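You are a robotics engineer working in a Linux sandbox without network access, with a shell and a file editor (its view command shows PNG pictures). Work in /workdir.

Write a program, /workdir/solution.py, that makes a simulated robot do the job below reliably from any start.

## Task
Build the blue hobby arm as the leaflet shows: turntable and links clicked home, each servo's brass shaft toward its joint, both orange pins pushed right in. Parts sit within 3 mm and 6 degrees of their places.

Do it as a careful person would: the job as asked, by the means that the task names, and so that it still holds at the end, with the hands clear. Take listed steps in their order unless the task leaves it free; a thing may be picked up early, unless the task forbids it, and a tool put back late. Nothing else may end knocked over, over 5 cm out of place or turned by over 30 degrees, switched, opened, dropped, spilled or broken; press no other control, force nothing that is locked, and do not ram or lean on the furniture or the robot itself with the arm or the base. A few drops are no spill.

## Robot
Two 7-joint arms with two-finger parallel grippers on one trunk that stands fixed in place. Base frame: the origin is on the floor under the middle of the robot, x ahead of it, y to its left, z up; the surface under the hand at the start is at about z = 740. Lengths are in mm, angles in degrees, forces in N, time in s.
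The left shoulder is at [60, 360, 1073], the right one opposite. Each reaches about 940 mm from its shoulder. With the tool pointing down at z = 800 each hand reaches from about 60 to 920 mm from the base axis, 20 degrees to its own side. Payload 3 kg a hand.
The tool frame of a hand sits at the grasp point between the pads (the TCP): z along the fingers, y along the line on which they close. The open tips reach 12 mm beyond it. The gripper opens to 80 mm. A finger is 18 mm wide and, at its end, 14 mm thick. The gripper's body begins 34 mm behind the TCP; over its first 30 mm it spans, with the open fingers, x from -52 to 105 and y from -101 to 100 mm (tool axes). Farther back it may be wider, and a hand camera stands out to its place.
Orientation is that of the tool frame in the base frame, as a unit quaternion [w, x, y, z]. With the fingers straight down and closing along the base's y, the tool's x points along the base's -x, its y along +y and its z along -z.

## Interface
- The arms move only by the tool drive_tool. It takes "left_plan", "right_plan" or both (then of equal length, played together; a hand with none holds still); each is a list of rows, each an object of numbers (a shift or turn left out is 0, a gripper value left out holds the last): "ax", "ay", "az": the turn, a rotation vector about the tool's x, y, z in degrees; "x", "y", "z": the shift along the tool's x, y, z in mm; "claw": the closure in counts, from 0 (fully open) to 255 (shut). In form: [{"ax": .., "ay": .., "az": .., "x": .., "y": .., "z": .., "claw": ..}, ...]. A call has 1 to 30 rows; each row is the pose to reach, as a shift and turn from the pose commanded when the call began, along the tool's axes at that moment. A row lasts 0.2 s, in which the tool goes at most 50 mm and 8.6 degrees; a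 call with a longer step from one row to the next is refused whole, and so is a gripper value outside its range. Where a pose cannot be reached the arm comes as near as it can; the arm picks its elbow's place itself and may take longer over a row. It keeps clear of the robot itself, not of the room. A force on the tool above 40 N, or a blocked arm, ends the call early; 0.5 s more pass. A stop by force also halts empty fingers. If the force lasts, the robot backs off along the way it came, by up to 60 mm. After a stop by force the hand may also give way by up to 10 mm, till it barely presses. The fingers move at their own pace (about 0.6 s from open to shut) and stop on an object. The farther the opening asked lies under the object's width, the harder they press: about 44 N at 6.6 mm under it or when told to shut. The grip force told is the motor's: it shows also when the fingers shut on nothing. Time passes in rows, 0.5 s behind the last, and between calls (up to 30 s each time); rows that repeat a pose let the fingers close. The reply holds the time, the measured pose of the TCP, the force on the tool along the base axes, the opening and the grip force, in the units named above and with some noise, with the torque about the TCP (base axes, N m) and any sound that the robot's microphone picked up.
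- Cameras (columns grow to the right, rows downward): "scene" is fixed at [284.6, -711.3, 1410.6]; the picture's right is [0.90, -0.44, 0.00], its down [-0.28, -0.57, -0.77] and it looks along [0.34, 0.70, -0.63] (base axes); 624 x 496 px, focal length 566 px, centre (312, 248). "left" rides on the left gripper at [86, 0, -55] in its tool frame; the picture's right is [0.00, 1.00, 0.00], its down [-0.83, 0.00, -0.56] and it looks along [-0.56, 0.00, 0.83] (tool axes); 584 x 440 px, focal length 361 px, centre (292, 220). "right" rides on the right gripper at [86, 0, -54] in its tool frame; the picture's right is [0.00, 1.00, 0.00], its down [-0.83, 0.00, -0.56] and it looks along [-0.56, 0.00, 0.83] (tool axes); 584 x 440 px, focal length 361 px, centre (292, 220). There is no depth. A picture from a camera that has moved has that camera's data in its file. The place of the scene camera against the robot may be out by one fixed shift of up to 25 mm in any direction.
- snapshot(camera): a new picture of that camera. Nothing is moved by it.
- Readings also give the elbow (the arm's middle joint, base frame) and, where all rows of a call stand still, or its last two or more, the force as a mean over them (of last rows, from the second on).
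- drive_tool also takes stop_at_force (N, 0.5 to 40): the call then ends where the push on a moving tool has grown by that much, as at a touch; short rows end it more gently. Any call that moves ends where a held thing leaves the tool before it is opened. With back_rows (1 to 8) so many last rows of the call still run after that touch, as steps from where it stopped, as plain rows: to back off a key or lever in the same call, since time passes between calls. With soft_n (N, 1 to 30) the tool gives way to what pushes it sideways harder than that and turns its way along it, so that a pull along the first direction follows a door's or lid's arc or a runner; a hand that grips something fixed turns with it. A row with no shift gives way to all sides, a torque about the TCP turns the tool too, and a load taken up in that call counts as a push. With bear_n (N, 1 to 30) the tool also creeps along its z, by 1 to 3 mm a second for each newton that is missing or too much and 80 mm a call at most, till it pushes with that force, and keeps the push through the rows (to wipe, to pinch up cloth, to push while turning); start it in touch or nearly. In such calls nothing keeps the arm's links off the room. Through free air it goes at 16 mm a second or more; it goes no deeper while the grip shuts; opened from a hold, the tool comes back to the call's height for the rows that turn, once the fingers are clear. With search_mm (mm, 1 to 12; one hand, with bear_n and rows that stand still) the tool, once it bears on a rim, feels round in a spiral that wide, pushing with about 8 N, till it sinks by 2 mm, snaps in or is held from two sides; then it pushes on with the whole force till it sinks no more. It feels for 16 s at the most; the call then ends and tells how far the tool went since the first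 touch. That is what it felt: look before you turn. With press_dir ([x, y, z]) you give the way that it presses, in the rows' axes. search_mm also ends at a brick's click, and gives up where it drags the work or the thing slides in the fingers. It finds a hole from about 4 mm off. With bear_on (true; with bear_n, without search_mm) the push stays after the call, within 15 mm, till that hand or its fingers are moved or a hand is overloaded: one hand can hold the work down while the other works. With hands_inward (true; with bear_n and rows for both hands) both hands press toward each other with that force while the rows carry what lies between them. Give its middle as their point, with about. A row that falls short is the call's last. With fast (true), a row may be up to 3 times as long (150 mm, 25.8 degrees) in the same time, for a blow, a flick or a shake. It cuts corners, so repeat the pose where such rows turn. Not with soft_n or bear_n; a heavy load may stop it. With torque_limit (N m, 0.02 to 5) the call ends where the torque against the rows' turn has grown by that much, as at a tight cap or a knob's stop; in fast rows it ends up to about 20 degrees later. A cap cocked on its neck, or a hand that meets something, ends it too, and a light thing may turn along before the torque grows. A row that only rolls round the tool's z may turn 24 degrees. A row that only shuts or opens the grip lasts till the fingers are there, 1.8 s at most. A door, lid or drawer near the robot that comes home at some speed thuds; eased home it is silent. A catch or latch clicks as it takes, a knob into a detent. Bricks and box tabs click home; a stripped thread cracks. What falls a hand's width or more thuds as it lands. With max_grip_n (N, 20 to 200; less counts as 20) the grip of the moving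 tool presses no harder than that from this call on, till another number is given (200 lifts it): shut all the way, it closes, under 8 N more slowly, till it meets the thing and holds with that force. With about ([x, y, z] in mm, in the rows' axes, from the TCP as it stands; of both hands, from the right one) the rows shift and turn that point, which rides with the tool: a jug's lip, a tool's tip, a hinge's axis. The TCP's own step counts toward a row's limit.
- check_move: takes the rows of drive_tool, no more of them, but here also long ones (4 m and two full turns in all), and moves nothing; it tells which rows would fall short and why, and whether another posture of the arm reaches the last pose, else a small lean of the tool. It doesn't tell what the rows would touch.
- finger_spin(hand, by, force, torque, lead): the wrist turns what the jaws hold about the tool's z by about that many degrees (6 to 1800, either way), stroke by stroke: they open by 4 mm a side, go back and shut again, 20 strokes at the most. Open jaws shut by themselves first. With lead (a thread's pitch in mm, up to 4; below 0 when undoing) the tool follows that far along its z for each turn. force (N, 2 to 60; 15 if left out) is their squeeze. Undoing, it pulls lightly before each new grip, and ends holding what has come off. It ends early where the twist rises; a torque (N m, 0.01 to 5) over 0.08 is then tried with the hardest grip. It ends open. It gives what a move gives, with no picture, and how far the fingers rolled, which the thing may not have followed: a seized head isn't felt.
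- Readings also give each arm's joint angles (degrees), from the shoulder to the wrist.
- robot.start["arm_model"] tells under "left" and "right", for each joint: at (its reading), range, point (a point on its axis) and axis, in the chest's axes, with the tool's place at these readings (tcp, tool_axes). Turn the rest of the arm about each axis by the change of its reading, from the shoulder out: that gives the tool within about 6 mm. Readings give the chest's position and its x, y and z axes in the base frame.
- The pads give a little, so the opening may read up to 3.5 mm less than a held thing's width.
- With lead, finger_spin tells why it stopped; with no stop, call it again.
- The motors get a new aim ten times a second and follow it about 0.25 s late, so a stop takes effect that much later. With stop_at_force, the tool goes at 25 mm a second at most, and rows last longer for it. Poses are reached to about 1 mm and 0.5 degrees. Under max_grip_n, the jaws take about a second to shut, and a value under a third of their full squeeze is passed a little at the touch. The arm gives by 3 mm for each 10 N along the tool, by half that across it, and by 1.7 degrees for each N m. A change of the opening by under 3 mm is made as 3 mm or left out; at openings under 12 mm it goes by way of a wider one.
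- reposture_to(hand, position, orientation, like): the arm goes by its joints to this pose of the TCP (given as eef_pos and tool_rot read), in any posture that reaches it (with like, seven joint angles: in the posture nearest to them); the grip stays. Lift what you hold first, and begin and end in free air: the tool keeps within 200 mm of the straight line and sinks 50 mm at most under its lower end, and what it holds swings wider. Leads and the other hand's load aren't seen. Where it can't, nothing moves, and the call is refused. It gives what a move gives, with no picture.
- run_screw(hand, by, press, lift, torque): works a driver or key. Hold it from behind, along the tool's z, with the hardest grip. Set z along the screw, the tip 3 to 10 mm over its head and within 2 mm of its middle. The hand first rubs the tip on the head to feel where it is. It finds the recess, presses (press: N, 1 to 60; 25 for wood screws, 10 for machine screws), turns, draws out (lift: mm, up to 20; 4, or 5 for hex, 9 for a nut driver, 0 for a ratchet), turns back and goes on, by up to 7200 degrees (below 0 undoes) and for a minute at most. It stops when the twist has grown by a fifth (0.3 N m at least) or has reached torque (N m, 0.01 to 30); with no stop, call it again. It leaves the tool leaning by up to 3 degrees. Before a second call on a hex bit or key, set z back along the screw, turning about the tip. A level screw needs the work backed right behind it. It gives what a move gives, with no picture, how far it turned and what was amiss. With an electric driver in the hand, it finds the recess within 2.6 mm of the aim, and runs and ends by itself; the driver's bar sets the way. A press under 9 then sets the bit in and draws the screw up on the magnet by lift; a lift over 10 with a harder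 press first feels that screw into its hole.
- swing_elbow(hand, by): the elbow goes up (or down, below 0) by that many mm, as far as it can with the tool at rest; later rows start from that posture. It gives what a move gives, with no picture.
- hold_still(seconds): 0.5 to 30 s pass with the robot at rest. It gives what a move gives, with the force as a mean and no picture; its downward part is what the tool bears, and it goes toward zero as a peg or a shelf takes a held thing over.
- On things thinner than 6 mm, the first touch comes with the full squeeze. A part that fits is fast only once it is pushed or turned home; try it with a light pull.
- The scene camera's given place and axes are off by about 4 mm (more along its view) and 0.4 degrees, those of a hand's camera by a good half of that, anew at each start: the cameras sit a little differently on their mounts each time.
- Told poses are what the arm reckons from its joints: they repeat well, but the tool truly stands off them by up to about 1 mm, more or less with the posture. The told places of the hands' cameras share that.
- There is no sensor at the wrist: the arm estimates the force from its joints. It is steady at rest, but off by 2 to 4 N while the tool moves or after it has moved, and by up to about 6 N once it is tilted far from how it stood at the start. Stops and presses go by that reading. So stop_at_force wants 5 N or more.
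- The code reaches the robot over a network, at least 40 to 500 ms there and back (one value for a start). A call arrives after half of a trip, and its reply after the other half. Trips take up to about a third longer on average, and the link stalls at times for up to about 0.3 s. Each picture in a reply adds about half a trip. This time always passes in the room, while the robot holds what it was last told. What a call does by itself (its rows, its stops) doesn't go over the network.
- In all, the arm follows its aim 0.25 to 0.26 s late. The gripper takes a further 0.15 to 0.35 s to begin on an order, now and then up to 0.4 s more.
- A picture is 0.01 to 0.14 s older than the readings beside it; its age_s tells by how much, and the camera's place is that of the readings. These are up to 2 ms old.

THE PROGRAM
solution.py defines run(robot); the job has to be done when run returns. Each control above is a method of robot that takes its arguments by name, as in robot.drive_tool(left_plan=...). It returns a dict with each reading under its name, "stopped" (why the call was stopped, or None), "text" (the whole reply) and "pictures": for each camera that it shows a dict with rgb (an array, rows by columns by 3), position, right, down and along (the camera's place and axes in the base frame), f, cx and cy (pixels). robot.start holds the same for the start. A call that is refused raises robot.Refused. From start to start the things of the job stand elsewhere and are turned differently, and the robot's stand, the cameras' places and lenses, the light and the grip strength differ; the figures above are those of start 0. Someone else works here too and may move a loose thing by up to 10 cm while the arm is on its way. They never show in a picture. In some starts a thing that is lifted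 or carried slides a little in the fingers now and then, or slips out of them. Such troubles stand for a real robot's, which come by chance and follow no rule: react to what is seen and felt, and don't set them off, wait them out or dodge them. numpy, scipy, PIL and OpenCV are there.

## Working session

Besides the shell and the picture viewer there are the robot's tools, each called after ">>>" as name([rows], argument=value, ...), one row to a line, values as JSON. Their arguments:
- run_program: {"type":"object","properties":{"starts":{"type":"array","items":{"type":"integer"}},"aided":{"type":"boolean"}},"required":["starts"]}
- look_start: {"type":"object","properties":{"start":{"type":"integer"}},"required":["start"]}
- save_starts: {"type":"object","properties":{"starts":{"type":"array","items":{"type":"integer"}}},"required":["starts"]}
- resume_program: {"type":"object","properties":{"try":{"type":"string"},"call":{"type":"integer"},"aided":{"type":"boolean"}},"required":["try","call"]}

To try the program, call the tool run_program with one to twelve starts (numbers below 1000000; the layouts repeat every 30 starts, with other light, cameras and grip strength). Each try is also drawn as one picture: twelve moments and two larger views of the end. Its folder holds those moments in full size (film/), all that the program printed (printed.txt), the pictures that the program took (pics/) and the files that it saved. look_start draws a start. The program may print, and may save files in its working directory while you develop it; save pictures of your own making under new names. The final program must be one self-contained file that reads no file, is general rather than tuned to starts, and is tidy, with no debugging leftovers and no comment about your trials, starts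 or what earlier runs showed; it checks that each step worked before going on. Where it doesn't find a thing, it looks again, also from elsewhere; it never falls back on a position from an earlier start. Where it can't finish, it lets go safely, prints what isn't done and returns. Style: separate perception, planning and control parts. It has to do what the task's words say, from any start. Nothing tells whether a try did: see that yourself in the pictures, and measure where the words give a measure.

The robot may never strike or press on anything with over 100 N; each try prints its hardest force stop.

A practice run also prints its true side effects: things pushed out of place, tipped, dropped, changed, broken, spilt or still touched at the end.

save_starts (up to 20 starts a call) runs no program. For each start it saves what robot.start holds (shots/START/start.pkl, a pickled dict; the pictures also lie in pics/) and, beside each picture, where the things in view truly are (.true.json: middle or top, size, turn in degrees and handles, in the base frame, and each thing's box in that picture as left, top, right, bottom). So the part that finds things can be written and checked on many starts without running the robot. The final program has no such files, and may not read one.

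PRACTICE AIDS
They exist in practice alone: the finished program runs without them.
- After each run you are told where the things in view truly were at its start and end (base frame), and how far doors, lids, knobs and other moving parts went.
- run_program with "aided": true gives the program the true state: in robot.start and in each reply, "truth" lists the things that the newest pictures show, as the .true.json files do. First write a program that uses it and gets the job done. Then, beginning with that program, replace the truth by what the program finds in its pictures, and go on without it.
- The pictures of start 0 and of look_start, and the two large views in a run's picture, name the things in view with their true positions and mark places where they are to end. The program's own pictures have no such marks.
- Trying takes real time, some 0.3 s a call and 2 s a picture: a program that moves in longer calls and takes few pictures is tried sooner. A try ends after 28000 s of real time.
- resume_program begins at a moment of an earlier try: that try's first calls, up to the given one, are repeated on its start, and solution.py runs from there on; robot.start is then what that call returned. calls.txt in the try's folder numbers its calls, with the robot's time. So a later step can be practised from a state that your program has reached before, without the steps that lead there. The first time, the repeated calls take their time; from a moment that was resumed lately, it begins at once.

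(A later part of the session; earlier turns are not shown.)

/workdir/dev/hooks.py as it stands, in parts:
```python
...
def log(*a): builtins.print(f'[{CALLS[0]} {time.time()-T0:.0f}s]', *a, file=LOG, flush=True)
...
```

>>> run_program(starts=[8,10,11,13,14,16,17,18])

```text
start 8: the program ran to its end; ended at 2843 s after 1474 calls; force stops 0; side effects: none; picture: runs/038_start8/film.png
truly, at the start (base frame, mm): base motor middle [566.0, 95.0, 755.0], turned 97.0 degrees; ring bearing middle [473.0, 18.0, 745.0], turned 67.0 degrees; large servo middle [705.0, 136.0, 760.0], turned -5.0 degrees; small servo middle [492.0, -90.0, 752.0], turned 178.0 degrees; gripper palm middle [660.0, -140.0, 756.0], turned 61.0 degrees; gripper finger middle [536.0, -215.0, 749.0], turned -156.0 degrees; gripper finger middle [570.0, -77.0, 749.0], turned -34.0 degrees; joint pin middle [535.0, -122.0, 748.0], turned -91.0 degrees; joint pin middle [580.0, -163.0, 748.0], turned -92.0 degrees; turntable middle [605.0, 189.0, 766.0], turned -107.0 degrees; upper arm link middle [731.0, -17.0, 762.0], turned 140.0 degrees; forearm link middle [743.0, -128.0, 753.0], turned -32.0 degrees; link stand middle [735.0, -135.0, 753.0], turned -90.0 degrees; finger stand middle [565.0, -255.0, 747.0], turned -90.0 degrees; hobby arm leaflet middle [918.0, -71.0, 873.0], turned -90.0 degrees; target cup middle [655.0, -410.0, 762.0], turned 90.0 degrees
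truly, at the end (base frame, mm): large servo middle [638.0, 15.0, 796.0], turned -90.0 degrees; small servo middle [632.0, -14.0, 887.0], turned -90.0 degrees; gripper palm middle [604.0, -106.0, 908.0], turned -89.0 degrees; gripper finger middle [583.0, -132.0, 914.0], turned -89.0 degrees; gripper finger middle [627.0, -131.0, 914.0], turned -90.0 degrees; joint pin middle [595.0, 15.0, 806.0], turned -94.0 degrees; joint pin middle [595.0, -13.0, 894.0], turned -90.0 degrees; turntable middle [620.0, 15.0, 796.0], turned -90.0 degrees; upper arm link middle [619.0, -2.0, 843.0], turned -90.0 degrees; forearm link middle [604.0, -61.0, 884.0], turned -90.0 degrees; white spares box inner wall middle [462.0, 660.0, 741.0], turned to -0.0 degrees (shut 90.0, open 0.0); white spares box wall top middle [490.0, 660.0, 741.0], turned to -0.0 degrees (shut 90.0, open 0.0); white spares box right front ear middle [519.0, 553.0, 741.0], turned to -0.0 degrees (shut 90.0, open 0.0); target cup middle [545.0, -490.0, 762.0], turned 90.0 degrees; white spares box front wall middle [519.0, 660.0, 741.0], turned to -0.0 degrees (shut 90.0, open 0.0)
truly, parts that move: white spares box right side turns from 90 (shut) to 0 (open) degrees: -0 at the start, -0 to -0 on the way, -0 at the end; white spares box inner wall turns from 90 (shut) to 0 (open) degrees: -0 at the start, -0 to -0 on the way, -0 at the end; white spares box right front ear turns from 90 (shut) to 0 (open) degrees: -0 at the start, -0 to -0 on the way, -0 at the end; white spares box wall top turns from 90 (shut) to 0 (open) degrees: -0 at the start, -0 to -0 on the way, -0 at the end; white spares box right back ear turns from 90 (shut) to 0 (open) degrees: 0 at the start, 0 to 0 on the way, 0 at the end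; white spares box front wall turns from 90 (shut) to 0 (open) degrees: -0 at the start, -0 to -0 on the way, -0 at the end
1473 calls 1991s; lay upper arm; lay gripper finger; handover; 502:the right arm has no free way.; handover; RECLICK; lay small servo; RECLICK; 1135:the gripper palm is not in its seat.; RECLICK; lay gripper finger; lay gripper finger; 1471:The arm is built.

start 10: the program ran to its end; ended at 2204 s after 1008 calls; force stops 0; side effects: none; picture: runs/038_start10/film.png
truly, at the start (base frame, mm): base motor middle [467.0, 161.0, 755.0], turned 11.0 degrees; ring bearing middle [498.0, 41.0, 745.0], turned -179.0 degrees; large servo middle [673.0, 48.0, 760.0], turned 135.0 degrees; small servo middle [670.0, -110.0, 752.0], turned 100.0 degrees; gripper palm middle [675.0, -380.0, 756.0], turned 30.0 degrees; gripper finger middle [640.0, -164.0, 749.0], turned -153.0 degrees; gripper finger middle [516.0, -37.0, 749.0], turned 173.0 degrees; joint pin middle [430.0, -88.0, 748.0], turned -90.0 degrees; joint pin middle [520.0, -118.0, 748.0], turned -114.0 degrees; turntable middle [696.0, 154.0, 766.0], turned -129.0 degrees; upper arm link middle [756.0, -103.0, 812.0], turned -90.0 degrees; forearm link middle [773.0, -211.0, 752.0], turned 94.0 degrees; finger stand middle [565.0, -305.0, 747.0], turned -90.0 degrees; link stand middle [741.0, -217.0, 753.0], turned -90.0 degrees; screw pack middle [555.0, 395.0, 748.0], turned -98.0 degrees; grease tin middle [675.0, 400.0, 748.0], turned -80.0 degrees
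truly, at the end (base frame, mm): large servo middle [638.0, -35.0, 796.0], turned -88.0 degrees; small servo middle [633.0, -63.0, 887.0], turned -88.0 degrees; gripper palm middle [607.0, -157.0, 908.0], turned -88.0 degrees; gripper finger middle [586.0, -183.0, 914.0], turned -88.0 degrees; gripper finger middle [630.0, -182.0, 914.0], turned -87.0 degrees; joint pin middle [596.0, -64.0, 894.0], turned -89.0 degrees; joint pin middle [595.0, -36.0, 806.0], turned -92.0 degrees; turntable middle [620.0, -35.0, 796.0], turned -88.0 degrees; upper arm link middle [619.0, -52.0, 843.0], turned -88.0 degrees; forearm link middle [606.0, -111.0, 884.0], turned -88.0 degrees; target cup middle [545.0, -540.0, 762.0], turned 90.0 degrees; target cup middle [545.0, -460.0, 762.0], turned 90.0 degrees
truly, parts that move: white spares box inner wall turns from 90 (shut) to 0 (open) degrees: -0 at the start, -0 to -0 on the way, -0 at the end; white spares box wall top turns from 90 (shut) to 0 (open) degrees: -0 at the start, -0 to -0 on the way, -0 at the end; white spares box front wall turns from 90 (shut) to 0 (open) degrees: -0 at the start, -0 to -0 on the way, -0 at the end; white spares box right front ear turns from 90 (shut) to 0 (open) degrees: -0 at the start, -0 to -0 on the way, -0 at the end; white spares box right side turns from 90 (shut) to 0 (open) degrees: -0 at the start, -0 to -0 on the way, -0 at the end; white spares box right back ear turns from 90 (shut) to 0 (open) degrees: 0 at the start, 0 to 0 on the way, 0 at the end
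1008 calls 1595s; lay small servo; lay gripper finger; 432:the joint pin has slid in the jaws.; handover; RECLICK; 877:the gripper finger has slid in the jaws.; 1007:The arm is built.

start 11: the program ran to its end; ended at 1819 s after 943 calls; force stops 0; side effects: none; picture: runs/038_start11/film.png
truly, at the start (base frame, mm): base motor middle [508.0, 149.0, 755.0], turned -156.0 degrees; ring bearing middle [492.0, 18.0, 745.0], turned 98.0 degrees; large servo middle [732.0, 105.0, 760.0], turned 114.0 degrees; small servo middle [469.0, -60.0, 752.0], turned -89.0 degrees; gripper palm middle [651.0, -343.0, 756.0], turned -67.0 degrees; gripper finger middle [830.0, -290.0, 749.0], turned 80.0 degrees; gripper finger middle [600.0, -159.0, 749.0], turned -90.0 degrees; joint pin middle [534.0, -124.0, 748.0], turned -109.0 degrees; joint pin middle [412.0, -106.0, 748.0], turned -126.0 degrees; turntable middle [625.0, 163.0, 766.0], turned 95.0 degrees; upper arm link middle [733.0, 15.0, 759.0], turned 8.0 degrees; forearm link middle [690.0, -154.0, 751.0], turned 78.0 degrees; finger stand middle [565.0, -255.0, 747.0], turned -90.0 degrees; target cup middle [545.0, -410.0, 762.0], turned 90.0 degrees; target cup middle [655.0, -410.0, 762.0], turned 90.0 degrees; link stand middle [735.0, -135.0, 753.0], turned -90.0 degrees
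truly, at the end (base frame, mm): large servo middle [638.0, 15.0, 796.0], turned -90.0 degrees; small servo middle [632.0, -13.0, 887.0], turned -90.0 degrees; gripper palm middle [605.0, -106.0, 908.0], turned -90.0 degrees; gripper finger middle [627.0, -132.0, 914.0], turned -89.0 degrees; gripper finger middle [583.0, -132.0, 914.0], turned -88.0 degrees; joint pin middle [595.0, 15.0, 806.0], turned -94.0 degrees; joint pin middle [595.0, -13.0, 894.0], turned -89.0 degrees; turntable middle [620.0, 15.0, 796.0], turned -90.0 degrees; upper arm link middle [619.0, -2.0, 843.0], turned -90.0 degrees; forearm link middle [604.0, -60.0, 884.0], turned -90.0 degrees; white spares box inner wall middle [461.0, 660.0, 741.0], turned to -0.0 degrees (shut 90.0, open 0.0); white spares box wall top middle [490.0, 660.0, 741.0], turned to -0.0 degrees (shut 90.0, open 0.0); white spares box right front ear middle [519.0, 553.0, 741.0], turned to -0.0 degrees (shut 90.0, open 0.0); target cup middle [545.0, -490.0, 762.0], turned 90.0 degrees; white spares box front wall middle [519.0, 660.0, 741.0], turned to -0.0 degrees (shut 90.0, open 0.0)
truly, parts that move: white spares box inner wall turns from 90 (shut) to 0 (open) degrees: -0 at the start, -0 to -0 on the way, -0 at the end; white spares box wall top turns from 90 (shut) to 0 (open) degrees: -0 at the start, -0 to -0 on the way, -0 at the end; white spares box right front ear turns from 90 (shut) to 0 (open) degrees: -0 at the start, -0 to -0 on the way, -0 at the end; white spares box right side turns from 90 (shut) to 0 (open) degrees: -0 at the start, -0 to -0 on the way, -0 at the end; white spares box front wall turns from 90 (shut) to 0 (open) degrees: -0 at the start, -0 to -0 on the way, -0 at the end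; white spares box right back ear turns from 90 (shut) to 0 (open) degrees: 0 at the start, 0 to 0 on the way, 0 at the end
939 calls 1473s; lay upper arm; lay gripper finger; handover; 507:the left arm has no free way.; handover; 507:the left arm has no free way.; handover; 507:the left arm has no free way.; handover; 937:The arm is built.

start 13: the program ran to its end; ended at 2273 s after 1208 calls; force stops 0; side effects: none; picture: runs/038_start13/film.png
truly, at the start (base frame, mm): base motor middle [627.0, -130.0, 755.0], turned -142.0 degrees; ring bearing middle [518.0, 138.0, 745.0], turned 94.0 degrees; large servo middle [664.0, 9.0, 760.0], turned -160.0 degrees; small servo middle [546.0, -104.0, 752.0], turned -96.0 degrees; gripper palm middle [636.0, -389.0, 756.0], turned 179.0 degrees; gripper finger middle [586.0, -372.0, 749.0], turned 102.0 degrees; gripper finger middle [452.0, -105.0, 749.0], turned 168.0 degrees; joint pin middle [508.0, -49.0, 748.0], turned -88.0 degrees; joint pin middle [496.0, -201.0, 748.0], turned -91.0 degrees; turntable middle [640.0, 127.0, 766.0], turned -83.0 degrees; upper arm link middle [757.0, -8.0, 762.0], turned 74.0 degrees; forearm link middle [717.0, -211.0, 752.0], turned -110.0 degrees; finger stand middle [565.0, -305.0, 747.0], turned -90.0 degrees; grease tin middle [675.0, 400.0, 748.0], turned -80.0 degrees; screw pack middle [555.0, 395.0, 748.0], turned -98.0 degrees; target cup middle [545.0, -460.0, 762.0], turned 90.0 degrees
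truly, at the end (base frame, mm): large servo middle [638.0, -35.0, 796.0], turned -90.0 degrees; small servo middle [632.0, -63.0, 887.0], turned -90.0 degrees; gripper palm middle [604.0, -156.0, 908.0], turned -90.0 degrees; gripper finger middle [582.0, -181.0, 914.0], turned -90.0 degrees; gripper finger middle [626.0, -181.0, 914.0], turned -90.0 degrees; joint pin middle [595.0, -35.0, 806.0], turned -92.0 degrees; joint pin middle [595.0, -63.0, 894.0], turned -88.0 degrees; turntable middle [620.0, -35.0, 796.0], turned -90.0 degrees; upper arm link middle [619.0, -52.0, 843.0], turned -90.0 degrees; forearm link middle [604.0, -110.0, 884.0], turned -90.0 degrees; target cup middle [545.0, -540.0, 762.0], turned 90.0 degrees; target cup middle [545.0, -460.0, 762.0], turned 90.0 degrees
truly, parts that move: white spares box right side turns from 90 (shut) to 0 (open) degrees: -0 at the start, -0 to -0 on the way, -0 at the end; white spares box right front ear turns from 90 (shut) to 0 (open) degrees: -0 at the start, -0 to -0 on the way, -0 at the end; white spares box inner wall turns from 90 (shut) to 0 (open) degrees: -0 at the start, -0 to -0 on the way, -0 at the end; white spares box wall top turns from 90 (shut) to 0 (open) degrees: -0 at the start, -0 to -0 on the way, -0 at the end; white spares box front wall turns from 90 (shut) to 0 (open) degrees: -0 at the start, -0 to -0 on the way, -0 at the end; white spares box right back ear turns from 90 (shut) to 0 (open) degrees: 0 at the start, 0 to 0 on the way, 0 at the end
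1208 calls 1740s; lay large servo; lay small servo; handover; 318:the upper arm has slid in the jaws.; lay upper arm; handover; RECLICK; 960:the gripper palm has slid in the jaws.; 1063:the right arm stopped: stopped (right hand): the held thing left the tool; the commanded pose is now the measured one.; 1063:the gripper finger slipped out.; handover; 1090:the gripper finger has slid in the jaws.; handover; 1096:the gripper finger has slid in the jaws.; handover; 1102:the gripper finger has slid in the jaws.; handover; 1108:the gripper finger has slid in the jaws.; handover; 1115:the gripper finger has slid in the jaws.; handover; 1207:The arm is built.

start 14: the program ran to its end; ended at 457 s after 186 calls; force stops 0; side effects: none; picture: runs/038_start14/film.png
truly, at the start (base frame, mm): base motor middle [556.0, 110.0, 755.0], turned -159.0 degrees; ring bearing middle [440.0, -82.0, 745.0], turned 174.0 degrees; large servo middle [787.0, 124.0, 760.0], turned -137.0 degrees; small servo middle [523.0, -38.0, 752.0], turned 178.0 degrees; gripper palm middle [664.0, -317.0, 756.0], turned 32.0 degrees; gripper finger middle [621.0, -79.0, 749.0], turned 108.0 degrees; gripper finger middle [643.0, -186.0, 749.0], turned -85.0 degrees; joint pin middle [448.0, 6.0, 748.0], turned -90.0 degrees; joint pin middle [456.0, -162.0, 748.0], turned -105.0 degrees; turntable middle [686.0, 189.0, 766.0], turned -109.0 degrees; upper arm link middle [736.0, 46.0, 759.0], turned -174.0 degrees; forearm link middle [771.0, -77.0, 752.0], turned -59.0 degrees; finger stand middle [565.0, -255.0, 747.0], turned -90.0 degrees; target cup middle [545.0, -410.0, 762.0], turned 90.0 degrees; target cup middle [655.0, -410.0, 762.0], turned 90.0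 degrees; target cup middle [545.0, -490.0, 762.0], turned 90.0 degrees
truly, at the end (base frame, mm): base motor middle [620.0, 16.0, 760.0], turned -146.0 degrees; ring bearing middle [439.0, -84.0, 745.0], turned 177.0 degrees; large servo middle [787.0, 124.0, 760.0], turned -137.0 degrees; small servo middle [434.0, 105.0, 752.0], turned -120.0 degrees; gripper palm middle [664.0, -317.0, 756.0], turned 32.0 degrees; gripper finger middle [343.0, 177.0, 749.0], turned 60.0 degrees; joint pin middle [448.0, 6.0, 748.0], turned -90.0 degrees; joint pin middle [456.0, -162.0, 748.0], turned -105.0 degrees; upper arm link middle [380.0, -310.0, 759.0], turned 120.0 degrees; forearm link middle [771.0, -77.0, 752.0], turned -59.0 degrees; finger stand middle [565.0, -255.0, 747.0], turned -90.0 degrees; link stand middle [735.0, -135.0, 753.0], turned -90.0 degrees; target cup middle [545.0, -410.0, 762.0], turned 90.0 degrees; target cup middle [655.0, -410.0, 762.0], turned 90.0 degrees; target cup middle [545.0, -490.0, 762.0], turned 90.0 degrees
truly, parts that move: white spares box right side turns from 90 (shut) to 0 (open) degrees: -0 at the start, -0 to -0 on the way, -0 at the end; white spares box inner wall turns from 90 (shut) to 0 (open) degrees: -0 at the start, -0 to -0 on the way, -0 at the end; white spares box right back ear turns from 90 (shut) to 0 (open) degrees: 0 at the start, 0 to 0 on the way, 0 at the end; white spares box right front ear turns from 90 (shut) to 0 (open) degrees: -0 at the start, -0 to -0 on the way, -0 at the end; white spares box front wall turns from 90 (shut) to 0 (open) degrees: -0 at the start, -0 to -0 on the way, -0 at the end
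186 calls 661s; lay upper arm; lay small servo; lay gripper finger; lay gripper finger; 186:the ring bearing has turned in the jaws.; lay ring bearing; 186:there is no place for the ring bearing.; lay ring bearing; 186:there is no place for the ring bearing.; lay ring bearing; 186:there is no place for the ring bearing.; lay ring bearing; 186:there is no place for the ring bearing.; lay ring bearing; 186:there is no place for the ring bearing.; lay ring bearing; 186:there is no place for the ring bearing.; lay ring bearing; 186:there is no place for the ring bearing.; lay ring bearing; 186:there is no place for the ring bearing.; lay ring bearing; 186:there is no place for the ring bearing.; lay ring bearing; 186:there is no place for the ring bearing.; lay ring bearing; 186:there is no place for the ring bearing.

start 16: the program ran to its end; ended at 1879 s after 980 calls; force stops 1, the hardest at 40 N; side effects: none; picture: runs/038_start16/film.png
truly, at the start (base frame, mm): base motor middle [524.0, -7.0, 755.0], turned -48.0 degrees; ring bearing middle [577.0, 74.0, 745.0], turned -115.0 degrees; large servo middle [707.0, 11.0, 760.0], turned 152.0 degrees; small servo middle [562.0, -139.0, 752.0], turned -72.0 degrees; gripper palm middle [653.0, -378.0, 756.0], turned 155.0 degrees; gripper finger middle [443.0, -393.0, 752.0], turned -22.0 degrees; gripper finger middle [471.0, -134.0, 749.0], turned 107.0 degrees; joint pin middle [598.0, -261.0, 748.0], turned -56.0 degrees; joint pin middle [663.0, -287.0, 748.0], turned -97.0 degrees; turntable middle [729.0, 123.0, 766.0], turned 122.0 degrees; upper arm link middle [750.0, -121.0, 812.0], turned -90.0 degrees; forearm link middle [774.0, -246.0, 750.0], turned -81.0 degrees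; link stand middle [735.0, -235.0, 753.0], turned -90.0 degrees; target cup middle [655.0, -510.0, 762.0], turned 90.0 degrees; finger stand middle [453.0, -362.0, 747.0], turned -79.0 degrees; target cup middle [545.0, -510.0, 762.0], turned 90.0 degrees
truly, at the end (base frame, mm): large servo middle [638.0, -85.0, 796.0], turned -89.0 degrees; small servo middle [633.0, -113.0, 887.0], turned -90.0 degrees; gripper palm middle [606.0, -206.0, 908.0], turned -89.0 degrees; gripper finger middle [585.0, -232.0, 914.0], turned -89.0 degrees; gripper finger middle [628.0, -231.0, 914.0], turned -89.0 degrees; joint pin middle [595.0, -85.0, 806.0], turned -92.0 degrees; joint pin middle [595.0, -114.0, 894.0], turned -89.0 degrees; turntable middle [620.0, -85.0, 796.0], turned -90.0 degrees; upper arm link middle [619.0, -102.0, 843.0], turned -89.0 degrees; forearm link middle [605.0, -160.0, 884.0], turned -89.0 degrees; target cup middle [545.0, -590.0, 762.0], turned 90.0 degrees; target cup middle [545.0, -510.0, 762.0], turned 90.0 degrees; white spares box front wall middle [519.0, 560.0, 741.0], turned to -0.0 degrees (shut 90.0, open 0.0); white spares box right front ear middle [519.0, 453.0, 741.0], turned to -0.0 degrees (shut 90.0, open 0.0)
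truly, parts that move: white spares box front wall turns from 90 (shut) to 0 (open) degrees: -0 at the start, -0 to -0 on the way, -0 at the end; white spares box right front ear turns from 90 (shut) to 0 (open) degrees: -0 at the start, -0 to -0 on the way, -0 at the end; white spares box right side turns from 90 (shut) to 0 (open) degrees: -0 at the start, -0 to -0 on the way, -0 at the end; white spares box right back ear turns from 90 (shut) to 0 (open) degrees: 0 at the start, 0 to 0 on the way, 0 at the end; white spares box inner wall turns from 90 (shut) to 0 (open) degrees: -0 at the start, -0 to -0 on the way, -0 at the end; white spares box wall top turns from 90 (shut) to 0 (open) degrees: -0 at the start, -0 to -0 on the way, -0 at the end; white spares box left front ear turns from 90 (shut) to 0 (open) degrees: -0 at the start, -0 to -0 on the way, -0 at the end; white spares box right lid wing turns from 90 (shut) to 0 (open) degrees: 0 at the start, 0 to 0 on the way, 0 at the end
980 calls 1488s; lay small servo; 78:the base motor is not where it was.; 190:the turntable slipped out.; handover; 978:The arm is built.

start 17: the program ran to its end; ended at 2496 s after 1123 calls; force stops 0; side effects: none; picture: runs/038_start17/film.png
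truly, at the start (base frame, mm): base motor middle [697.0, -94.0, 755.0], turned 18.0 degrees; ring bearing middle [569.0, 149.0, 745.0], turned 58.0 degrees; large servo middle [808.0, 87.0, 760.0], turned 14.0 degrees; small servo middle [604.0, 57.0, 752.0], turned 1.0 degrees; gripper palm middle [853.0, -291.0, 760.0], turned 70.0 degrees; gripper finger middle [515.0, 3.0, 749.0], turned -176.0 degrees; gripper finger middle [756.0, -59.0, 749.0], turned -73.0 degrees; joint pin middle [604.0, -31.0, 748.0], turned -127.0 degrees; joint pin middle [565.0, -94.0, 748.0], turned -63.0 degrees; turntable middle [692.0, 146.0, 766.0], turned 40.0 degrees; upper arm link middle [826.0, -14.0, 761.0], turned 127.0 degrees; forearm link middle [839.0, -155.0, 753.0], turned 2.0 degrees; finger stand middle [665.0, -255.0, 747.0], turned -90.0 degrees; target cup middle [645.0, -410.0, 762.0], turned 90.0 degrees; screw pack middle [655.0, 445.0, 748.0], turned -98.0 degrees; target cup middle [645.0, -490.0, 762.0], turned 90.0 degrees
truly, at the end (base frame, mm): ring bearing middle [720.0, 16.0, 765.0], turned 73.0 degrees; large servo middle [738.0, 15.0, 796.0], turned -90.0 degrees; small servo middle [732.0, -13.0, 887.0], turned -91.0 degrees; gripper palm middle [703.0, -106.0, 908.0], turned -90.0 degrees; gripper finger middle [725.0, -131.0, 914.0], turned -91.0 degrees; gripper finger middle [682.0, -131.0, 914.0], turned -90.0 degrees; joint pin middle [695.0, 15.0, 806.0], turned -93.0 degrees; joint pin middle [694.0, -13.0, 894.0], turned -87.0 degrees; turntable middle [720.0, 15.0, 796.0], turned -90.0 degrees; upper arm link middle [719.0, -2.0, 843.0], turned -90.0 degrees; forearm link middle [704.0, -60.0, 884.0], turned -90.0 degrees
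truly, parts that move: white spares box right front ear turns from 90 (shut) to 0 (open) degrees: -0 at the start, -0 to -0 on the way, -0 at the end; white spares box right side turns from 90 (shut) to 0 (open) degrees: -0 at the start, -0 to -0 on the way, -0 at the end; white spares box right back ear turns from 90 (shut) to 0 (open) degrees: 0 at the start, 0 to 0 on the way, 0 at the end; white spares box wall top turns from 90 (shut) to 0 (open) degrees: -0 at the start, -0 to -0 on the way, -0 at the end; white spares box front wall turns from 90 (shut) to 0 (open) degrees: -0 at the start, -0 to -0 on the way, -0 at the end; white spares box inner wall turns from 90 (shut) to 0 (open) degrees: -0 at the start, -0 to -0 on the way, -0 at the end
1123 calls 1702s; lay upper arm; lay gripper finger; 243:the large servo lies otherwise than it seemed.; 252:the large servo lies otherwise than it seemed.; 261:the large servo lies otherwise than it seemed.; 270:the large servo lies otherwise than it seemed.; handover; RECLICK; 1121:The arm is built.

start 18: the program ran to its end; ended at 2443 s after 1185 calls; force stops 2, the hardest at 44 N; side effects: none; picture: runs/038_start18/film.png
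truly, at the start (base frame, mm): base motor middle [531.0, -22.0, 755.0], turned -14.0 degrees; ring bearing middle [557.0, 152.0, 745.0], turned -34.0 degrees; large servo middle [711.0, 135.0, 760.0], turned 80.0 degrees; small servo middle [459.0, -116.0, 752.0], turned 38.0 degrees; gripper palm middle [757.0, -342.0, 756.0], turned -44.0 degrees; gripper finger middle [654.0, 20.0, 752.0], turned -141.0 degrees; gripper finger middle [647.0, -95.0, 749.0], turned 133.0 degrees; joint pin middle [452.0, -58.0, 748.0], turned -74.0 degrees; joint pin middle [586.0, -60.0, 748.0], turned -87.0 degrees; turntable middle [674.0, 246.0, 766.0], turned -134.0 degrees; upper arm link middle [724.0, 51.0, 759.0], turned -144.0 degrees; forearm link middle [726.0, -130.0, 754.0], turned -80.0 degrees; finger stand middle [565.0, -255.0, 747.0], turned -90.0 degrees; target cup middle [655.0, -410.0, 762.0], turned 90.0 degrees; target cup middle [545.0, -410.0, 762.0], turned 90.0 degrees; screw pack middle [555.0, 445.0, 748.0], turned -98.0 degrees
truly, at the end (base frame, mm): large servo middle [638.0, 15.0, 796.0], turned -90.0 degrees; small servo middle [631.0, -13.0, 887.0], turned -90.0 degrees; gripper palm middle [605.0, -106.0, 908.0], turned -88.0 degrees; gripper finger middle [584.0, -132.0, 914.0], turned -89.0 degrees; joint pin middle [595.0, -13.0, 894.0], turned -90.0 degrees; joint pin middle [595.0, 15.0, 806.0], turned -92.0 degrees; turntable middle [620.0, 15.0, 796.0], turned -90.0 degrees; upper arm link middle [619.0, -2.0, 843.0], turned -90.0 degrees; forearm link middle [604.0, -60.0, 884.0], turned -89.0 degrees; white spares box inner wall middle [461.0, 660.0, 741.0], turned to -0.0 degrees (shut 90.0, open 0.0); white spares box wall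 top middle [490.0, 660.0, 741.0], turned to -0.0 degrees (shut 90.0, open 0.0); white spares box right front ear middle [519.0, 553.0, 741.0], turned to -0.0 degrees (shut 90.0, open 0.0); target cup middle [545.0, -490.0, 762.0], turned 90.0 degrees; white spares box front wall middle [519.0, 660.0, 741.0], turned to -0.0 degrees (shut 90.0, open 0.0)
truly, parts that move: white spares box inner wall turns from 90 (shut) to 0 (open) degrees: -0 at the start, -0 to -0 on the way, -0 at the end; white spares box wall top turns from 90 (shut) to 0 (open) degrees: -0 at the start, -0 to -0 on the way, -0 at the end; white spares box right front ear turns from 90 (shut) to 0 (open) degrees: -0 at the start, -0 to -0 on the way, -0 at the end; white spares box right side turns from 90 (shut) to 0 (open) degrees: -0 at the start, -0 to -0 on the way, -0 at the end; white spares box front wall turns from 90 (shut) to 0 (open) degrees: -0 at the start, -0 to -0 on the way, -0 at the end; white spares box right back ear turns from 90 (shut) to 0 (open) degrees: 0 at the start, 0 to 0 on the way, 0 at the end
1183 calls 1717s; lay upper arm; lay joint pin; lay gripper finger; 220:the turntable is not where it was.; 472:the left arm has no free way.; 472:the left arm has no free way.; lay joint pin; handover; RECLICK; lay gripper finger; handover; 1066:the left arm stopped: stopped (left hand): the force on the tool passed its limit at 44 N (the readings are from after the stop) (hand on the other arm); the commanded pose is now the measured one.; 1067:the left arm stopped: stopped (right hand): the force on the tool passed its limit at 42 N (the readings are from after the stop) (hand on the other arm); the commanded pose is now the measured one.; 1067:the gripper finger has turned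 in the jaws.; lay gripper finger; handover; 1182:The arm is built.
```

```bash
cd /workdir; for s in 8 10 13 17 18; do grep -h -B4 -A0 "pop" runs/038_start$s/log.txt | grep -v "CHECK" | sed -e 's/ [0-9]*s\]/]/' -e 's/, / /g' | tr -s ' ' | cut -c1-130 | head -12 | paste -sd'|'; grep -E "FIT|PRESS|pop|poke" runs/038_start$s/log.txt | grep -B3 pop | cut -c1-110 | tr -s ' ' | sed -e 's/ [0-9]*s\]/]/' | grep -v drive | paste -sd'|'; echo; done
```

```text
[687] drive r {} [561.4 -12.9 891.9] F [-5.1 -1.8 -1.2] w 0.0 |[688] drive r {} [562.3 -13.3 892.6] F [-5.6 -1.7 -0.6] w 0.0 |[689] drive r {} [562.8 -13.0 892.8] F [-8.4 -2.8 0.1] w 0.0 |[690] drive r {} [563.2 -13.1 892.5] F [-11.9 -3.7 2.6] w 0.0 |[691] drive r {} [564.5 -13.4 892.7] F [-11.2 -1.2 0.8] w 0.0 heard: pop|--|[959] drive r {} [628.0 -119.2 935.2] F [-2.5 0.5 -1.4] w 12.0 |[960] drive r {} [627.9 -120.6 934.6] F [-2.7 0.9 -1.6] w 12.0 |[961] drive r {} [628.6 -119.6 933.3] F [-3.4 0.9 -1.2] w 12.0 |[962] drive r {} [627.9 -119.7 932.5] F [-2.7 1.1 -1.0] w 12.0 |[963] drive r {} [627.1 -120.1 930.3] F [-2.7 1.0 -1.6] w 12.0 heard: pop|--
[669] PRESS joint pin|[673] poke right (90, array([558.6, -13. , 892.5]))|[677] poke left (60, array([623.2, 49.5, 789.9]))|--|[890] poke left (60, array([623.3, 49.6, 789.7]))|[932] FIT gripper finger right grip [ 8. 0. 30.] w13 tilt 9 open 27 cost 0.6+0.9 at [ 628.2 -118.5 931|[944] poke left (60, array([623.3, 49.6, 789.7]))|--|[1093] PRESS joint pin|[1097] poke right (90, array([562.4, -13.3, 893.1]))|[1101] poke left (60, array([623.2, 49.5, 789.6]))

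[567] drive l {} [604.7 -104.1 916.2] F [-0.5 0.2 0.4] w 13.2 |[568] drive l {} [604.5 -104.3 916.1] F [0.4 1.7 2.4] w 13.2 |[569] drive l {} [604.5 -104.3 915.9] F [0.1 2.2 4.1] w 13.2 |[570] drive l {} [604.3 -103.9 915.1] F [0.0 2.6 4.8] w 13.2 |[571] drive l {} [603.8 -104.6 910.9] F [0.0 -0.4 -0.2] w 13.2 heard: pop
[478] poke left (65, array([556.3, -34.2, 802.7]))|[521] FIT forearm left grip [40. 0. 35.] w14 tilt 0 open 28 cost 2.2+0.2 at [ 604.3 -103. 899.1]|[530] poke right None

[718] drive r {} [558.1 -68.2 890.1] F [-2.7 1.6 -1.0] w 0.0 |[719] drive r {} [559.6 -67.7 890.4] F [-3.3 1.4 -0.3] w 0.0 |[720] drive r {} [560.9 -67.7 890.8] F [-4.0 2.3 -0.1] w 0.0 |[721] drive r {} [561.0 -67.5 891.1] F [-4.5 1.5 -1.2] w 0.0 |[722] drive r {} [562.8 -66.9 892.0] F [-5.0 1.8 0.2] w 0.0 heard: pop
[700] PRESS joint pin|[704] poke right (83, array([555.8, -67.6, 889.8]))|[708] poke left (60, array([622.4, -0.7, 789.7]))

[711] drive r {} [661.9 -12.5 892.1] F [-7.5 2.8 -3.6] w 0.0 |[712] drive r {} [662.3 -12.7 892.0] F [-8.3 3.1 -3.4] w 0.0 |[713] drive r {} [662.6 -12.5 892.1] F [-9.6 2.4 -4.8] w 0.0 |[714] drive r {} [662.7 -12.5 892.2] F [-11.8 2.3 -4.9] w 0.0 |[715] drive r {} [664.4 -11.9 892.6] F [-12.2 2.0 -1.5] w 0.0 heard: pop
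[691] PRESS joint pin|[695] poke right (90, array([656.1, -12.4, 892.1]))|[699] poke left (60, array([720. , 49.5, 789.8]))

[625] drive l {} [603.9 -53.3 916.6] F [1.5 -2.0 -1.5] w 13.3 |[626] drive l {} [603.9 -53.3 915.7] F [1.2 -1.3 -0.7] w 13.3 |[627] drive l {} [604.7 -53.0 915.3] F [0.9 0.4 1.6] w 13.3 |[628] drive l {} [604.5 -52.9 915.0] F [1.0 0.9 2.8] w 13.3 |[629] drive l {} [603.9 -53.6 911.4] F [0.0 -1.1 -1.2] w 13.3 heard: pop
[532] poke right (75, array([555.8, 14.5, 798.7]))|[580] FIT forearm left grip [39. 0. 34.] w14 tilt 20 open 28 cost 2.2+0.2 at [605.1 -51.5 898.3]|[588] poke right None
```

```bash
cd /workdir && cat > dev/w.sh <<'EOF'
#!/bin/bash
# w.sh RUN from to : compact window of a log
d=$(ls -d /workdir/runs/$1* | tail -1)
awk -F'[][ ]' -v a=$2 -v b=$3 '$2>=a && $2<=b' $d/log.txt | grep -v CHECK | tr -s ' ' | sed -e 's/ [0-9]*s\]/]/' -e "s/{'stop_at_force': \([0-9]*\)}/s\1/" -e 's/misplacement out.aside.angle/mis/' -e 's/-0\.0\b/0/g; s/\.0\b//g; s/, / /g; s/drive //; s/ {} / /; s/ F \[/ [/; s/ *$//' -e 's/; the commanded.*//' | cut -c1-150 | paste -sd'|' | fold -w 6000
EOF
chmod +x dev/w.sh; dev/lg2.sh 038_start8 | tail -n +5; dev/w.sh 038_start8 669 696; dev/w.sh 038_start8 945 975
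```

```text
97 GRAS base motor r0 | 107 FIT base motor r0 | (22.8 1.1 0.2) | c0.5/0.1 [0.4 0.8 6.6] | (0.0 0.3 0.1) | (-20.2 146.7 0.2) 
139 GRAS ring bearing r0 | 149 FIT ring bearing r0 | (18.4 0.8 0.2) | c0.6/0.1 [-1.7 -2.0 6.8] | (-0.0 0.3 0.2) | (-29.7 175.2 17.2) 
179 GRAS turntable r0 | 189 FIT turntable r0 | (19.4 0.5 0.4) | c2.0/0.5 [-2.3 -0.3 6.6] | (1.5 0.2 0.2) | press | 238 snap[-6.7 -1.7 24.2] | c6.5/0.4 [-4.9 -2.4 23.6] snap | (0.3 0.1 0.2) | (-36.2 138.1 85.4) 
250 GRAS large servo l0 | 257 FIT large servo l0 | (33.1 0.5 0.4) | c9.5/2.4 [0.2 2.1 6.0] | c0.4/1.4 [1.1 1.4 5.7] | (0.1 0.7 0.6) | 301 review upper arm sup 0.50 [0.5] like 1.00 n 669 wob [0.5] [0.2, 0.8, - | (-82.2 279.2 116.5) 
301 GRAS upper arm r15 | 310 FIT upper arm r90 | (61.6 0.4 0.3) | c2.3/0.4 [-2.0 -1.9 6.6] | (1.0 0.4 0.6) | press | 392 snap[-3.6 -1.3 20.5] | c5.6/1.8 [-2.1 -2.1 19.2] snap | (-0.3 0.3 0.7) | (61.1 149.4 0.9) 
406 GRAS joint pin l14 | 417 FIT joint pin l47 | (33.2 0.8 0.3) | c-0.3/1.1 [-1.4 0.6 0.4] | (5.7 0.7 3.9) | press | c0.4/0.6 [-8.5 -0.8 2.0] | (0.3 0.4 3.3) | (-130.6 153.7 104.7) 
494 GRAS forearm r19 | 501 HAND  l20 | 502 !! the right arm has no free way. | 502 HAND  l30 | 515 FIT forearm l30 | (59.6 0.5 0.3) | nopoke | c1.3/0.8 [-1.6 -0.7 7.3] | (1.3 0.7 0.7) | press | 605 snap[-4.7 -0.5 16.0] | c5.6/1.1 [-2.7 -1.9 16.6] snap | (0.1 0.4 0.4) | (16.8 209.4 2.9) 
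617 GRAS joint pin r15 | 625 FIT joint pin r15 | (34.4 0.9 0.2) | c-0.3/0.4 [-0.4 -1.3 0.4] | (5.1 0.7 3.4) | press | 691 pop[-11.2 -1.2 0.8] | c-0.7/0.2 [-5.5 1.1 2.2] | 692 snap[-4.2 -1.8 -0.5] | (0.3 1.1 2.4) | 701 CLICK AGAIN | press | c6.1/0.2 [-3.0 1.3 31.7] | press | c5.8/0.4 [-2.1 -1.7 29.8] | press | 759 anchor upper arm sup 0.59 [0.59] like 1.00 n 179 wob [0.3] [0.0, -0.2, | c6.0/0.7 [-1.8 -1.9 23.0] | (-0.0 0.7 0.6) | (0.5 0.5 2.9) | (0.6 0.5 3.4) | (-134.9 159.0 92.5) 
806 GRAS small servo r1 | 814 LAY DOWN | (-135.1 222.2 60.2) 
822 GRAS small servo r1 | 832 FIT small servo r0 | (34.4 1.1 1.8) | nopoke | c0.9/0.6 [-0.7 -0.2 6.8] | (0.1 0.7 1.0) | (-151.8 64.6 150.9) 
874 GRAS gripper palm r24 | 881 FIT gripper palm r20 | (29.5 0.4 1.1) | c1.0/0.2 [0.6 -0.1 3.1] | (0.2 0.9 1.5) | (-164.0 126.1 69.4) 
925 GRAS gripper finger r2 | 932 FIT gripper finger r9 | (24.5 0.3 1.6) | 963 pop[-2.7 1.0 -1.6] | c-1.2/0.9 [-0.1 -0.4 -0.7] | straighten -1.0 | 967 CLICK AGAIN | press | nopoke | press | 994 snap[-0.8 1.2 20.1] | c4.9/1.8 [0.6 -0.9 20.7] snap | press | c6.3/0.4 [-1.8 -2.2 23.4] | (0.1 0.6 1.3) | (-165.6 271.0 120.1) 
1030 GRAS gripper finger r12 | 1037 FIT gripper finger r0 | (25.4 0.5 0.6) | c0.3/0.3 [-0.8 -0.2 -0.1] | straighten 0.1 | (0.3 0.3 0.4) | (0.1 0.6 0.6) | (0.6 0.4 3.1) | (1.2 0.4 4.1) | press | 1112 pop[-10.8 -0.7 1.0] | c-0.8/0.4 [-4.8 -0.8 2.0] | 1122 anchor upper arm sup 0.38 [0.19, 0.49] like 0.92 n 687 wob [0.2, 1.0]  | (-0.4 2.3 2.5) | 1126 anchor upper arm sup 0.38 [0.26, 0.5] like 0.83 n 760 wob [0.4, 0.7] [ | (-0.7 1.8 4.0) | 1131 anchor forearm sup 0.34 [0.3, 0.43] like 0.92 n 380 wob [0.2, 0.2] [0. | 1131 NOT SEEN IN SEAT | 1135 anchor forearm sup 0.50 [0.66, 0.32] like 0.92 n 522 wob [1.1, 0.1] [- | 1135 NOT SEEN IN SEAT | 1135 !! the gripper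 palm is not in its seat. | 1135 CLICK AGAIN | press | nopoke | press | 1160 snap[-6.8 -0.3 20.4] | c5.5/1.3 [-3.8 -2.1 19.5] snap | press | c6.8/0.7 [-0.3 -1.8 23.0] | (0.0 0.6 0.8) | (1.0 0.6 2.9) | (0.5 0.5 2.9) | (-0.1 0.7 5.0) | 1214 NOT SEEN IN SEAT | (0.1 0.5 0.8) | (2.7 2.6 1.4) 
1222 GRAS gripper finger r10 | 1229 LAY DOWN | (2.6 2.5 1.4) 
1239 GRAS gripper finger r40 | 1246 LAY DOWN | 1249 STOP[-1.7 1.7 -0.1] | (2.9 2.4 1.5) 
1254 GRAS gripper palm r1 | 1261 FIT gripper palm r2 | (27.4 3.4 1.6) | (28.2 1.4 0.7) | c0.5/0.2 [-2.1 0.6 3.1] | (0.3 0.7 0.7) | (-166.6 287.5 120.0) 
1310 GRAS gripper finger r12 | 1317 FIT gripper finger r1 | (24.9 0.9 0.7) | c0.2/0.4 [0.3 -0.7 1.5] | straighten -0.1 | (-0.1 0.2 0.4) | (-164.3 274.6 61.1) 
1359 GRAS gripper finger r12 | 1370 FIT gripper finger r0 | (24.9 0.9 1.1) | c0.1/0.4 [-1.0 -0.7 2.6] | straighten -0.4 | 1408 anchor gripper palm sup 0.59 [0.61, 0.57] like 0.71 n 813 wob [0.1, 0. | (0.2 0.3 0.5) | (0.0 0.6 0.6) | (1.1 0.7 2.8) | press | c0.9/0.5 [-9.3 -1.6 3.1] | (0.4 0.4 3.0) | (0.7 0.3 3.4) | (0.2 0.8 0.9) | (0.4 0.8 1.7) | (0.3 0.3 1.0) | (-0.0 0.4 0.8) | 1471 PRINT The arm is built.
[669] anchor upper arm sup 0.76 [0.78 0.75] like 0.98 n 765 wob [0.3 0.2] [-0.1 -0.1 0.1 -0.1 0.1 0]|[669] mis [5.12 0.68 3.37]|[669] PRESS joint pin|[670] r [580.2 -68.9 961.2] [-2 1.1 -0.8] w 0|[673] poke right (90 array([558.6 -13.  892.5]))|[674] anchor upper arm sup 0.68 [0.68] like 0.91 n 274 wob [0.4] [0.2 0.1 0.2 0.1 -0.2 0.2]|[675] l [330.8 580.1 1129.8] [0.3 0.9 0.5] w 0|[677] poke left (60 array([623.2 49.5 789.9]))|[678] l [622.8 49.9 792.6] [0 -0.4 1.4] w 0|[679] l {'bear_n': 22} [623.2 49.9 789.8] [-6.7 3 24.3] w 0|[680] r [543.9 -13.4 892.3] [-5.2 -1.7 -2.5] w 0|[681] r [550.2 -13 892.4] [-5.4 -2.3 -1.8] w 0|[682] r [555.3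 -13.8 892.2] [-5.7 -2.3 -1.4] w 0|[683] r [556.8 -13.3 893] [-5.3 -2.3 -2.1] w 0|[684] r [558 -13.8 892.6] [-5.5 -2 -1.8] w 0|[685] r [559.2 -13.1 892.3] [-5.5 -2 -1.2] w 0|[686] r [559.7 -13.3 892.7] [-5.4 -2.1 -1.3] w 0|[687] r [561.4 -12.9 891.9] [-5.1 -1.8 -1.2] w 0|[688] r [562.3 -13.3 892.6] [-5.6 -1.7 -0.6] w 0|[689] r [562.8 -13 892.8] [-8.4 -2.8 0.1] w 0|[690] r [563.2 -13.1 892.5] [-11.9 -3.7 2.6] w 0|[691] r [564.5 -13.4 892.7] [-11.2 -1.2 0.8] w 0 heard: pop|[691] CREEP -0.7/0.2 [-5.5 1.1 2.2]|[692] r [556.3 -13.1 892.2] [-4.2 -1.8 -0.5] w 0 heard: snap|[693] r [528.1 -14.4 892.6] [-4.1 -1.3 -0.4] w 0|[694] l [623 49.9 819.4] [0.4 -1.5 -1] w 0
[945] l [623.6 49.8 792.5] [-0.6 -2.3 0.6] w 0|[946] l {'bear_n': 22} [623.8 50 789.6] [-8.1 2.7 24.2] w 0|[947] r [628.2 -120.1 953.1] [-3.1 0.9 -0.9] w 12|[948] r [627.8 -119.9 949.2] [-2.6 1.4 -0.9] w 12|[949] r [628.3 -120.2 947.4] [-2.8 1.9 -0.8] w 12|[950] r [627.9 -120.2 946.9] [-2.5 1.6 -0.8] w 12|[951] r [628 -119.5 945.1] [-2.6 1.2 -0.9] w 12|[952] r [628.2 -120 944.1] [-2.7 1.1 -0.7] w 12|[953] r [627.7 -119.8 943.3] [-2.5 1.2 -0.4] w 12|[954] r [627.6 -119.7 941.4] [-2.1 1.3 -0.7] w 12|[955] r [627.9 -120.1 940.9] [-2.5 1.8 -0.5] w 12|[956] r [627.5 -120.1 939.2] [-2.5 1.3 -0.6] w 12|[957] r [628.1 -119.5 938] [-2.7 1 -0.8] w 12|[958] r [628 -119.6 936.6] [-2.7 0.8 -0.9] w 12|[959] r [628 -119.2 935.2] [-2.5 0.5 -1.4] w 12|[960] r [627.9 -120.6 934.6] [-2.7 0.9 -1.6] w 12|[961] r [628.6 -119.6 933.3] [-3.4 0.9 -1.2] w 12|[962] r [627.9 -119.7 932.5] [-2.7 1.1 -1] w 12|[963] r [627.1 -120.1 930.3] [-2.7 1 -1.6] w 12 heard: pop|[963] CREEP -1.2/0.9 [-0.1 -0.4 -0.7]|[963] straighten -1|[964] r [627.3 -120.4 931.1] [-2.9 0.3 -1.3] w 12|[965] r [626.9 -120.3 930.5] [-2.9 0.8 -1.1] w 27|[966] r s12 [626.9 -110.8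 984.7] [-2.4 1.7 -1.8] w 27|[967] l [623.9 50.4 819.5] [0.7 -0.7 -1] w 0|[967] CLICK AGAIN|[967] PRESS large servo|[970] r [627.5 -111.5 984.1] [-2.4 0.8 -0.6] w 0|[971] r [627.6 -111.5 984.1] [-2.4 0.7 -0.6] w 0|[972] r [627.5 -111.5 984.1] [-2.3 0.8 -0.7] w 0|[973] r [627.5 -111.5 984.1] [-2.3 0.8 -0.6] w 0|[974] r [627.5 -111.5 984.1] [-2.4 0.8 -0.7] w 0|[974] poke right None|[974] PRESS upper arm|[975] r [627.5 -111.5 984.1] [-2.3 0.8 -0.6] w 0
```

```bash
cd /workdir && dev/w.sh 038_start14 176 186 | cut -c1-1500; echo; grep -n "limit" runs/038_start16/log.txt | cut -c1-250; dev/w.sh 038_start16 178 200; echo; dev/w.sh 038_start18 1050 1080
```

```text
[176] review ring bearing sup 0.90 [0.9] like 0.94 n 584 wob [0] [0 0.1 0 0.1 0 -0.5]|[176] mis [-19.95 204.09 0.08]|[176] GRASP ring bearing left grip [ 0. 0. 18.] w58 tilt 0 open 72 cost 0.2+0.3 at [440. -81.7 757.7]|[179] l [330.1 580.5 1130] [0.8 -0.6 -0.3] w 72.5|[182] review ring bearing sup 0.89 [0.9 0.88] like 0.94 n 1150 wob [0.2 0.3] [0 -0.2 0 0 -0.1 -0.8]|[183] l [439 -82.4 790.8] [0.1 -0.1 -0.3] w 72.5|[184] l s7 [440.5 -82.7 757.4] [-0.6 0.3 -0.2] w 72.5|[185] l [440.3 -82.8 757.5] [-0.7 0.9 -0.8] w 56.2|[186] l s15 [441 -82.7 799.2] [0.9 -0.7 -1.9] w 42.7 stopped in row 10 (left hand): the held thing left the tool;|[186] PRINT Trying again: the ring bearing has turned in the jaws.|[186] LAY DOWN|[186] PRINT Trying again: there is no place for the ring bearing.|[186] LAY DOWN|[186] PRINT Trying again: there is no place for the ring bearing.|[186] LAY DOWN|[186] PRINT Trying again: there is no place for the ring bearing.|[186] LAY DOWN|[186] PRINT Trying again: there is no place for the ring bearing.|[186] LAY DOWN|[186] PRINT Trying again: there is no place for the ring bearing.|[186] LAY DOWN|[186] PRINT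 Trying again: there is no place for the ring bearing.|[186] LAY DOWN|[186] PRINT Trying again: there is no place for the ring bearing.|[186] LAY DOWN|[186] PRINT Trying again: there is no place for the ring bearing.|[186] LAY DOWN|[186] PRINT Trying again: there is no place for the ring bearing.|[186] LAY DOWN|[186] PRINT Trying again: there is no place for the 

121:[188 596s]     drive l {'stop_at_force': 15} [744.5, 131.5, 806.7] F [-0.6, -0.8, 0.4] w 26.2 stops so far: 1, the hardest at 40 N|stopped in row 8 (left hand): the force on the tool passed its limit at 40 N (the readings are from after the stop)
[180] review turntable sup 0.80 [0.8] like 1.00 n 717 wob [0.1] [-0.1 0.2 0.2 0 0.1 0.1]|[180] mis [-29.57 234.6 147.59]|[180] GRASP turntable left grip [ -1. -16. 38.] w26 tilt 20 open 40 cost 0.3+0.2 at [743.5 130.4 778.9]|[181] l [722.8 127.6 838.1] [-0.2 0.2 1.3] w 40|[184] review turntable sup 0.82 [0.8 0.83] like 0.99 n 1415 wob [0.2 0.3] [0.2 0.1 0 0 0 0]|[185] l [749.7 120.3 810.3] [-0.5 -0.6 0.7] w 40|[186] l s7 [744.9 130.5 778.6] [-0.4 -0.9 2.1] w 40|[187] l [744.5 131.4 778.8] [-0.6 -0.6 1.9] w 25.9|[188] l s15 [744.5 131.5 806.7] [-0.6 -0.8 0.4] w 26.2 stops so far: 1 the hardest at 40 N|stopped in row 8 (left hand): the force on the tool passed |[188] FIT turntable left grip [ -1. -16. 38.] w26 tilt 20 open 40 cost 0.7+0.2 at [604.8 -84.2 808.4]|[189] repos l [619.2 173.1 906.8] [0.8 -0.1 1.2] w 0 stops so far: 1 the hardest at 40 N|[190] repos l [605.2 -84.2 828.2] [-0.2 0.5 0.4] w 0 stops so far: 1 the hardest at 40 N|[190] PRINT Trying again: the turntable slipped out.|[191] repos l [615.8 322.2 1049.6] [0 -0.2 0.2] w 0 stops so far: 1 the hardest at 40 N|[192] repos l [330.2 580.3 1130] [0 0.2 1] w 0 stops so far: 1 the hardest at 40 N|[193] repos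 r [537.7 -423.8 1094.1] [-2 -1.9 0.2] w 71.9 stops so far: 1 the hardest at 40 N|[194] repos r [603.1 -114.5 962.1] [-1.4 -1.5 1.2] w 71.9 stops so far: 1 the hardest at 40 N|[196] repos r [708.4 -52.5 944.2] [-1.1 -2.3 -1.4] w 71.9 stops so far: 1 the hardest at 40 N|[198] repos r [486.6 -36.2 911.5] [1 -0.2 -0.3] w 71.9 stops so far: 1 the hardest at 40 N|[199] search turntable None|[200] repos r [524.3 -375.7 1043.1] [0.8 -0.7 -0.6] w 71.9 stops so far: 1 the hardest at 40 N

[1051] review gripper finger sup 0.74 [0.76 0.72] like 1.00 n 421 wob [0.1 0.3] [0.1 -0.1 -0.3 -0.4 -0.3 -0.4]|[1052] l [472 -52.6 785.2] [2.6 -1.6 0.8] w 69.4|[1053] l s7 [473.9 -52.7 753.5] [0 -1.3 -1] w 69.4|[1054] l [474 -52.7 753.5] [-0.2 -1.5 -1] w 54.2|[1055] l s15 [474.7 -52.7 813.6] [-0.8 -0.7 -1.1] w 54.2|[1055] HANDOVER right grip [43. -2. 18.] w15.5 tilt 90 open 30 cost 2.2+0.3 at [ 581.8 -152.8 918.9] [401. 9. 854.]|[1057] r [330.1 -580.6 1129.9] [-0.4 -1.3 2.2] w 27.3|[1060] in_jaws sup 0.84 [0.91 0.62] like 0.92 n 203 wob [0.5 0.4] [0 0.1 0.9 -0.8 3 -0.2]|[1061] r [410.3 -39.3 907.3] [2.6 -0.9 1.7] w 27.3|[1062] r s7 [406 -8 897.9] [3.3 -1.3 2.7] w 27.3|[1063] r [405.4 -8 897.8] [0.1 -0.7 5.7] w 18|[1064] l [395.4 9.6 879.1] [4.1 0.1 -8.4] w 66|[1065] l s12 [395.4 13.3 882.6] [5.3 -3.1 -6.1] w 66.7 stopped in row 4 (left hand): TOUCH (hand on the other arm)|[1065] FIT gripper finger right grip [43. -2. 18.] w15.5 tilt 90 open 30 cost 2.2+0.3 at [ 581.8 -152.8 918.9]|[1066] repos l [403.5 21.7 894.4] [3.3 -1.7 -0.1] w 67 stops so far: 1 the hardest at 44 N|stopped (left hand): the force on the tool passed its limit|[1066] PRINT Trying again: the left arm stopped: stopped (left hand): the force on the tool passed its limit at 44 N (the readings are from after the |[1066] FIT gripper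 finger right grip [43. -2. 18.] w15.5 tilt 90 open 30 cost 2.2+0.3 at [ 581.8 -152.8 918.9]|[1067] repos l [410.6 31.2 910.6] [5.5 -3.5 -1.6] w 63.5 stops so far: 2 the hardest at 44 N|stopped (right hand): the force on the tool passed its li|[1067] PRINT Trying again: the left arm stopped: stopped (right hand): the force on the tool passed its limit at 42 N (the readings are from after the|[1067] PRINT Trying again: the gripper finger has turned in the jaws.|[1067] LAY DOWN|[1068] repos l [330.3 580.5 1129.9] [1.9 -1.1 -1.1] w 63.5 stops so far: 2 the hardest at 44 N|[1069] repos r [421.1 -3.1 867.2] [-2 -0.9 0.3] w 17.7 stops so far: 2 the hardest at 44 N|[1070] r s5 [420.9 -3 790.7] [-0.6 -0.4 2.3] w 17.7 stops so far: 2 the hardest at 44 N|[1071] r [420.9 -3 790.7] [-0.7 -0.4 2.4] w 43.7 stops so far: 2 the hardest at 44 N|[1072] r s12 [441.9 33.5 825.6] [-1.5 -1.6 -0.2] w 43.7 stops so far: 2 the hardest at 44 N|[1073] repos r [400.4 -32.3 951.4] [0.1 -1 1] w 43.7 stops so far: 2 the hardest at 44 N|[1075] repos r [543.4 44.9 903] [-1.6 0.3 2] w 43.7 stops so far: 2 the hardest at 44 N|[1077] repos r [439.5 -41.5 1002.7] [0.2 -0.9 2.4] w 43.7 stops so far: 2 the hardest at 44 N|[1078] repos r [674.8 -200.8 1109] [1.7 -0.3 1.5] w 43.7 stops so far: 2 the hardest at 44 N|[1079] repos r [447.1 -172.3 859.5] [2 -0.9 2.5] w 43.7 stops so far: 2 the hardest at 44 N|[1080] search gripper finger (array([-178. 21. -5.]) array([0.  1.  0.01]))
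```

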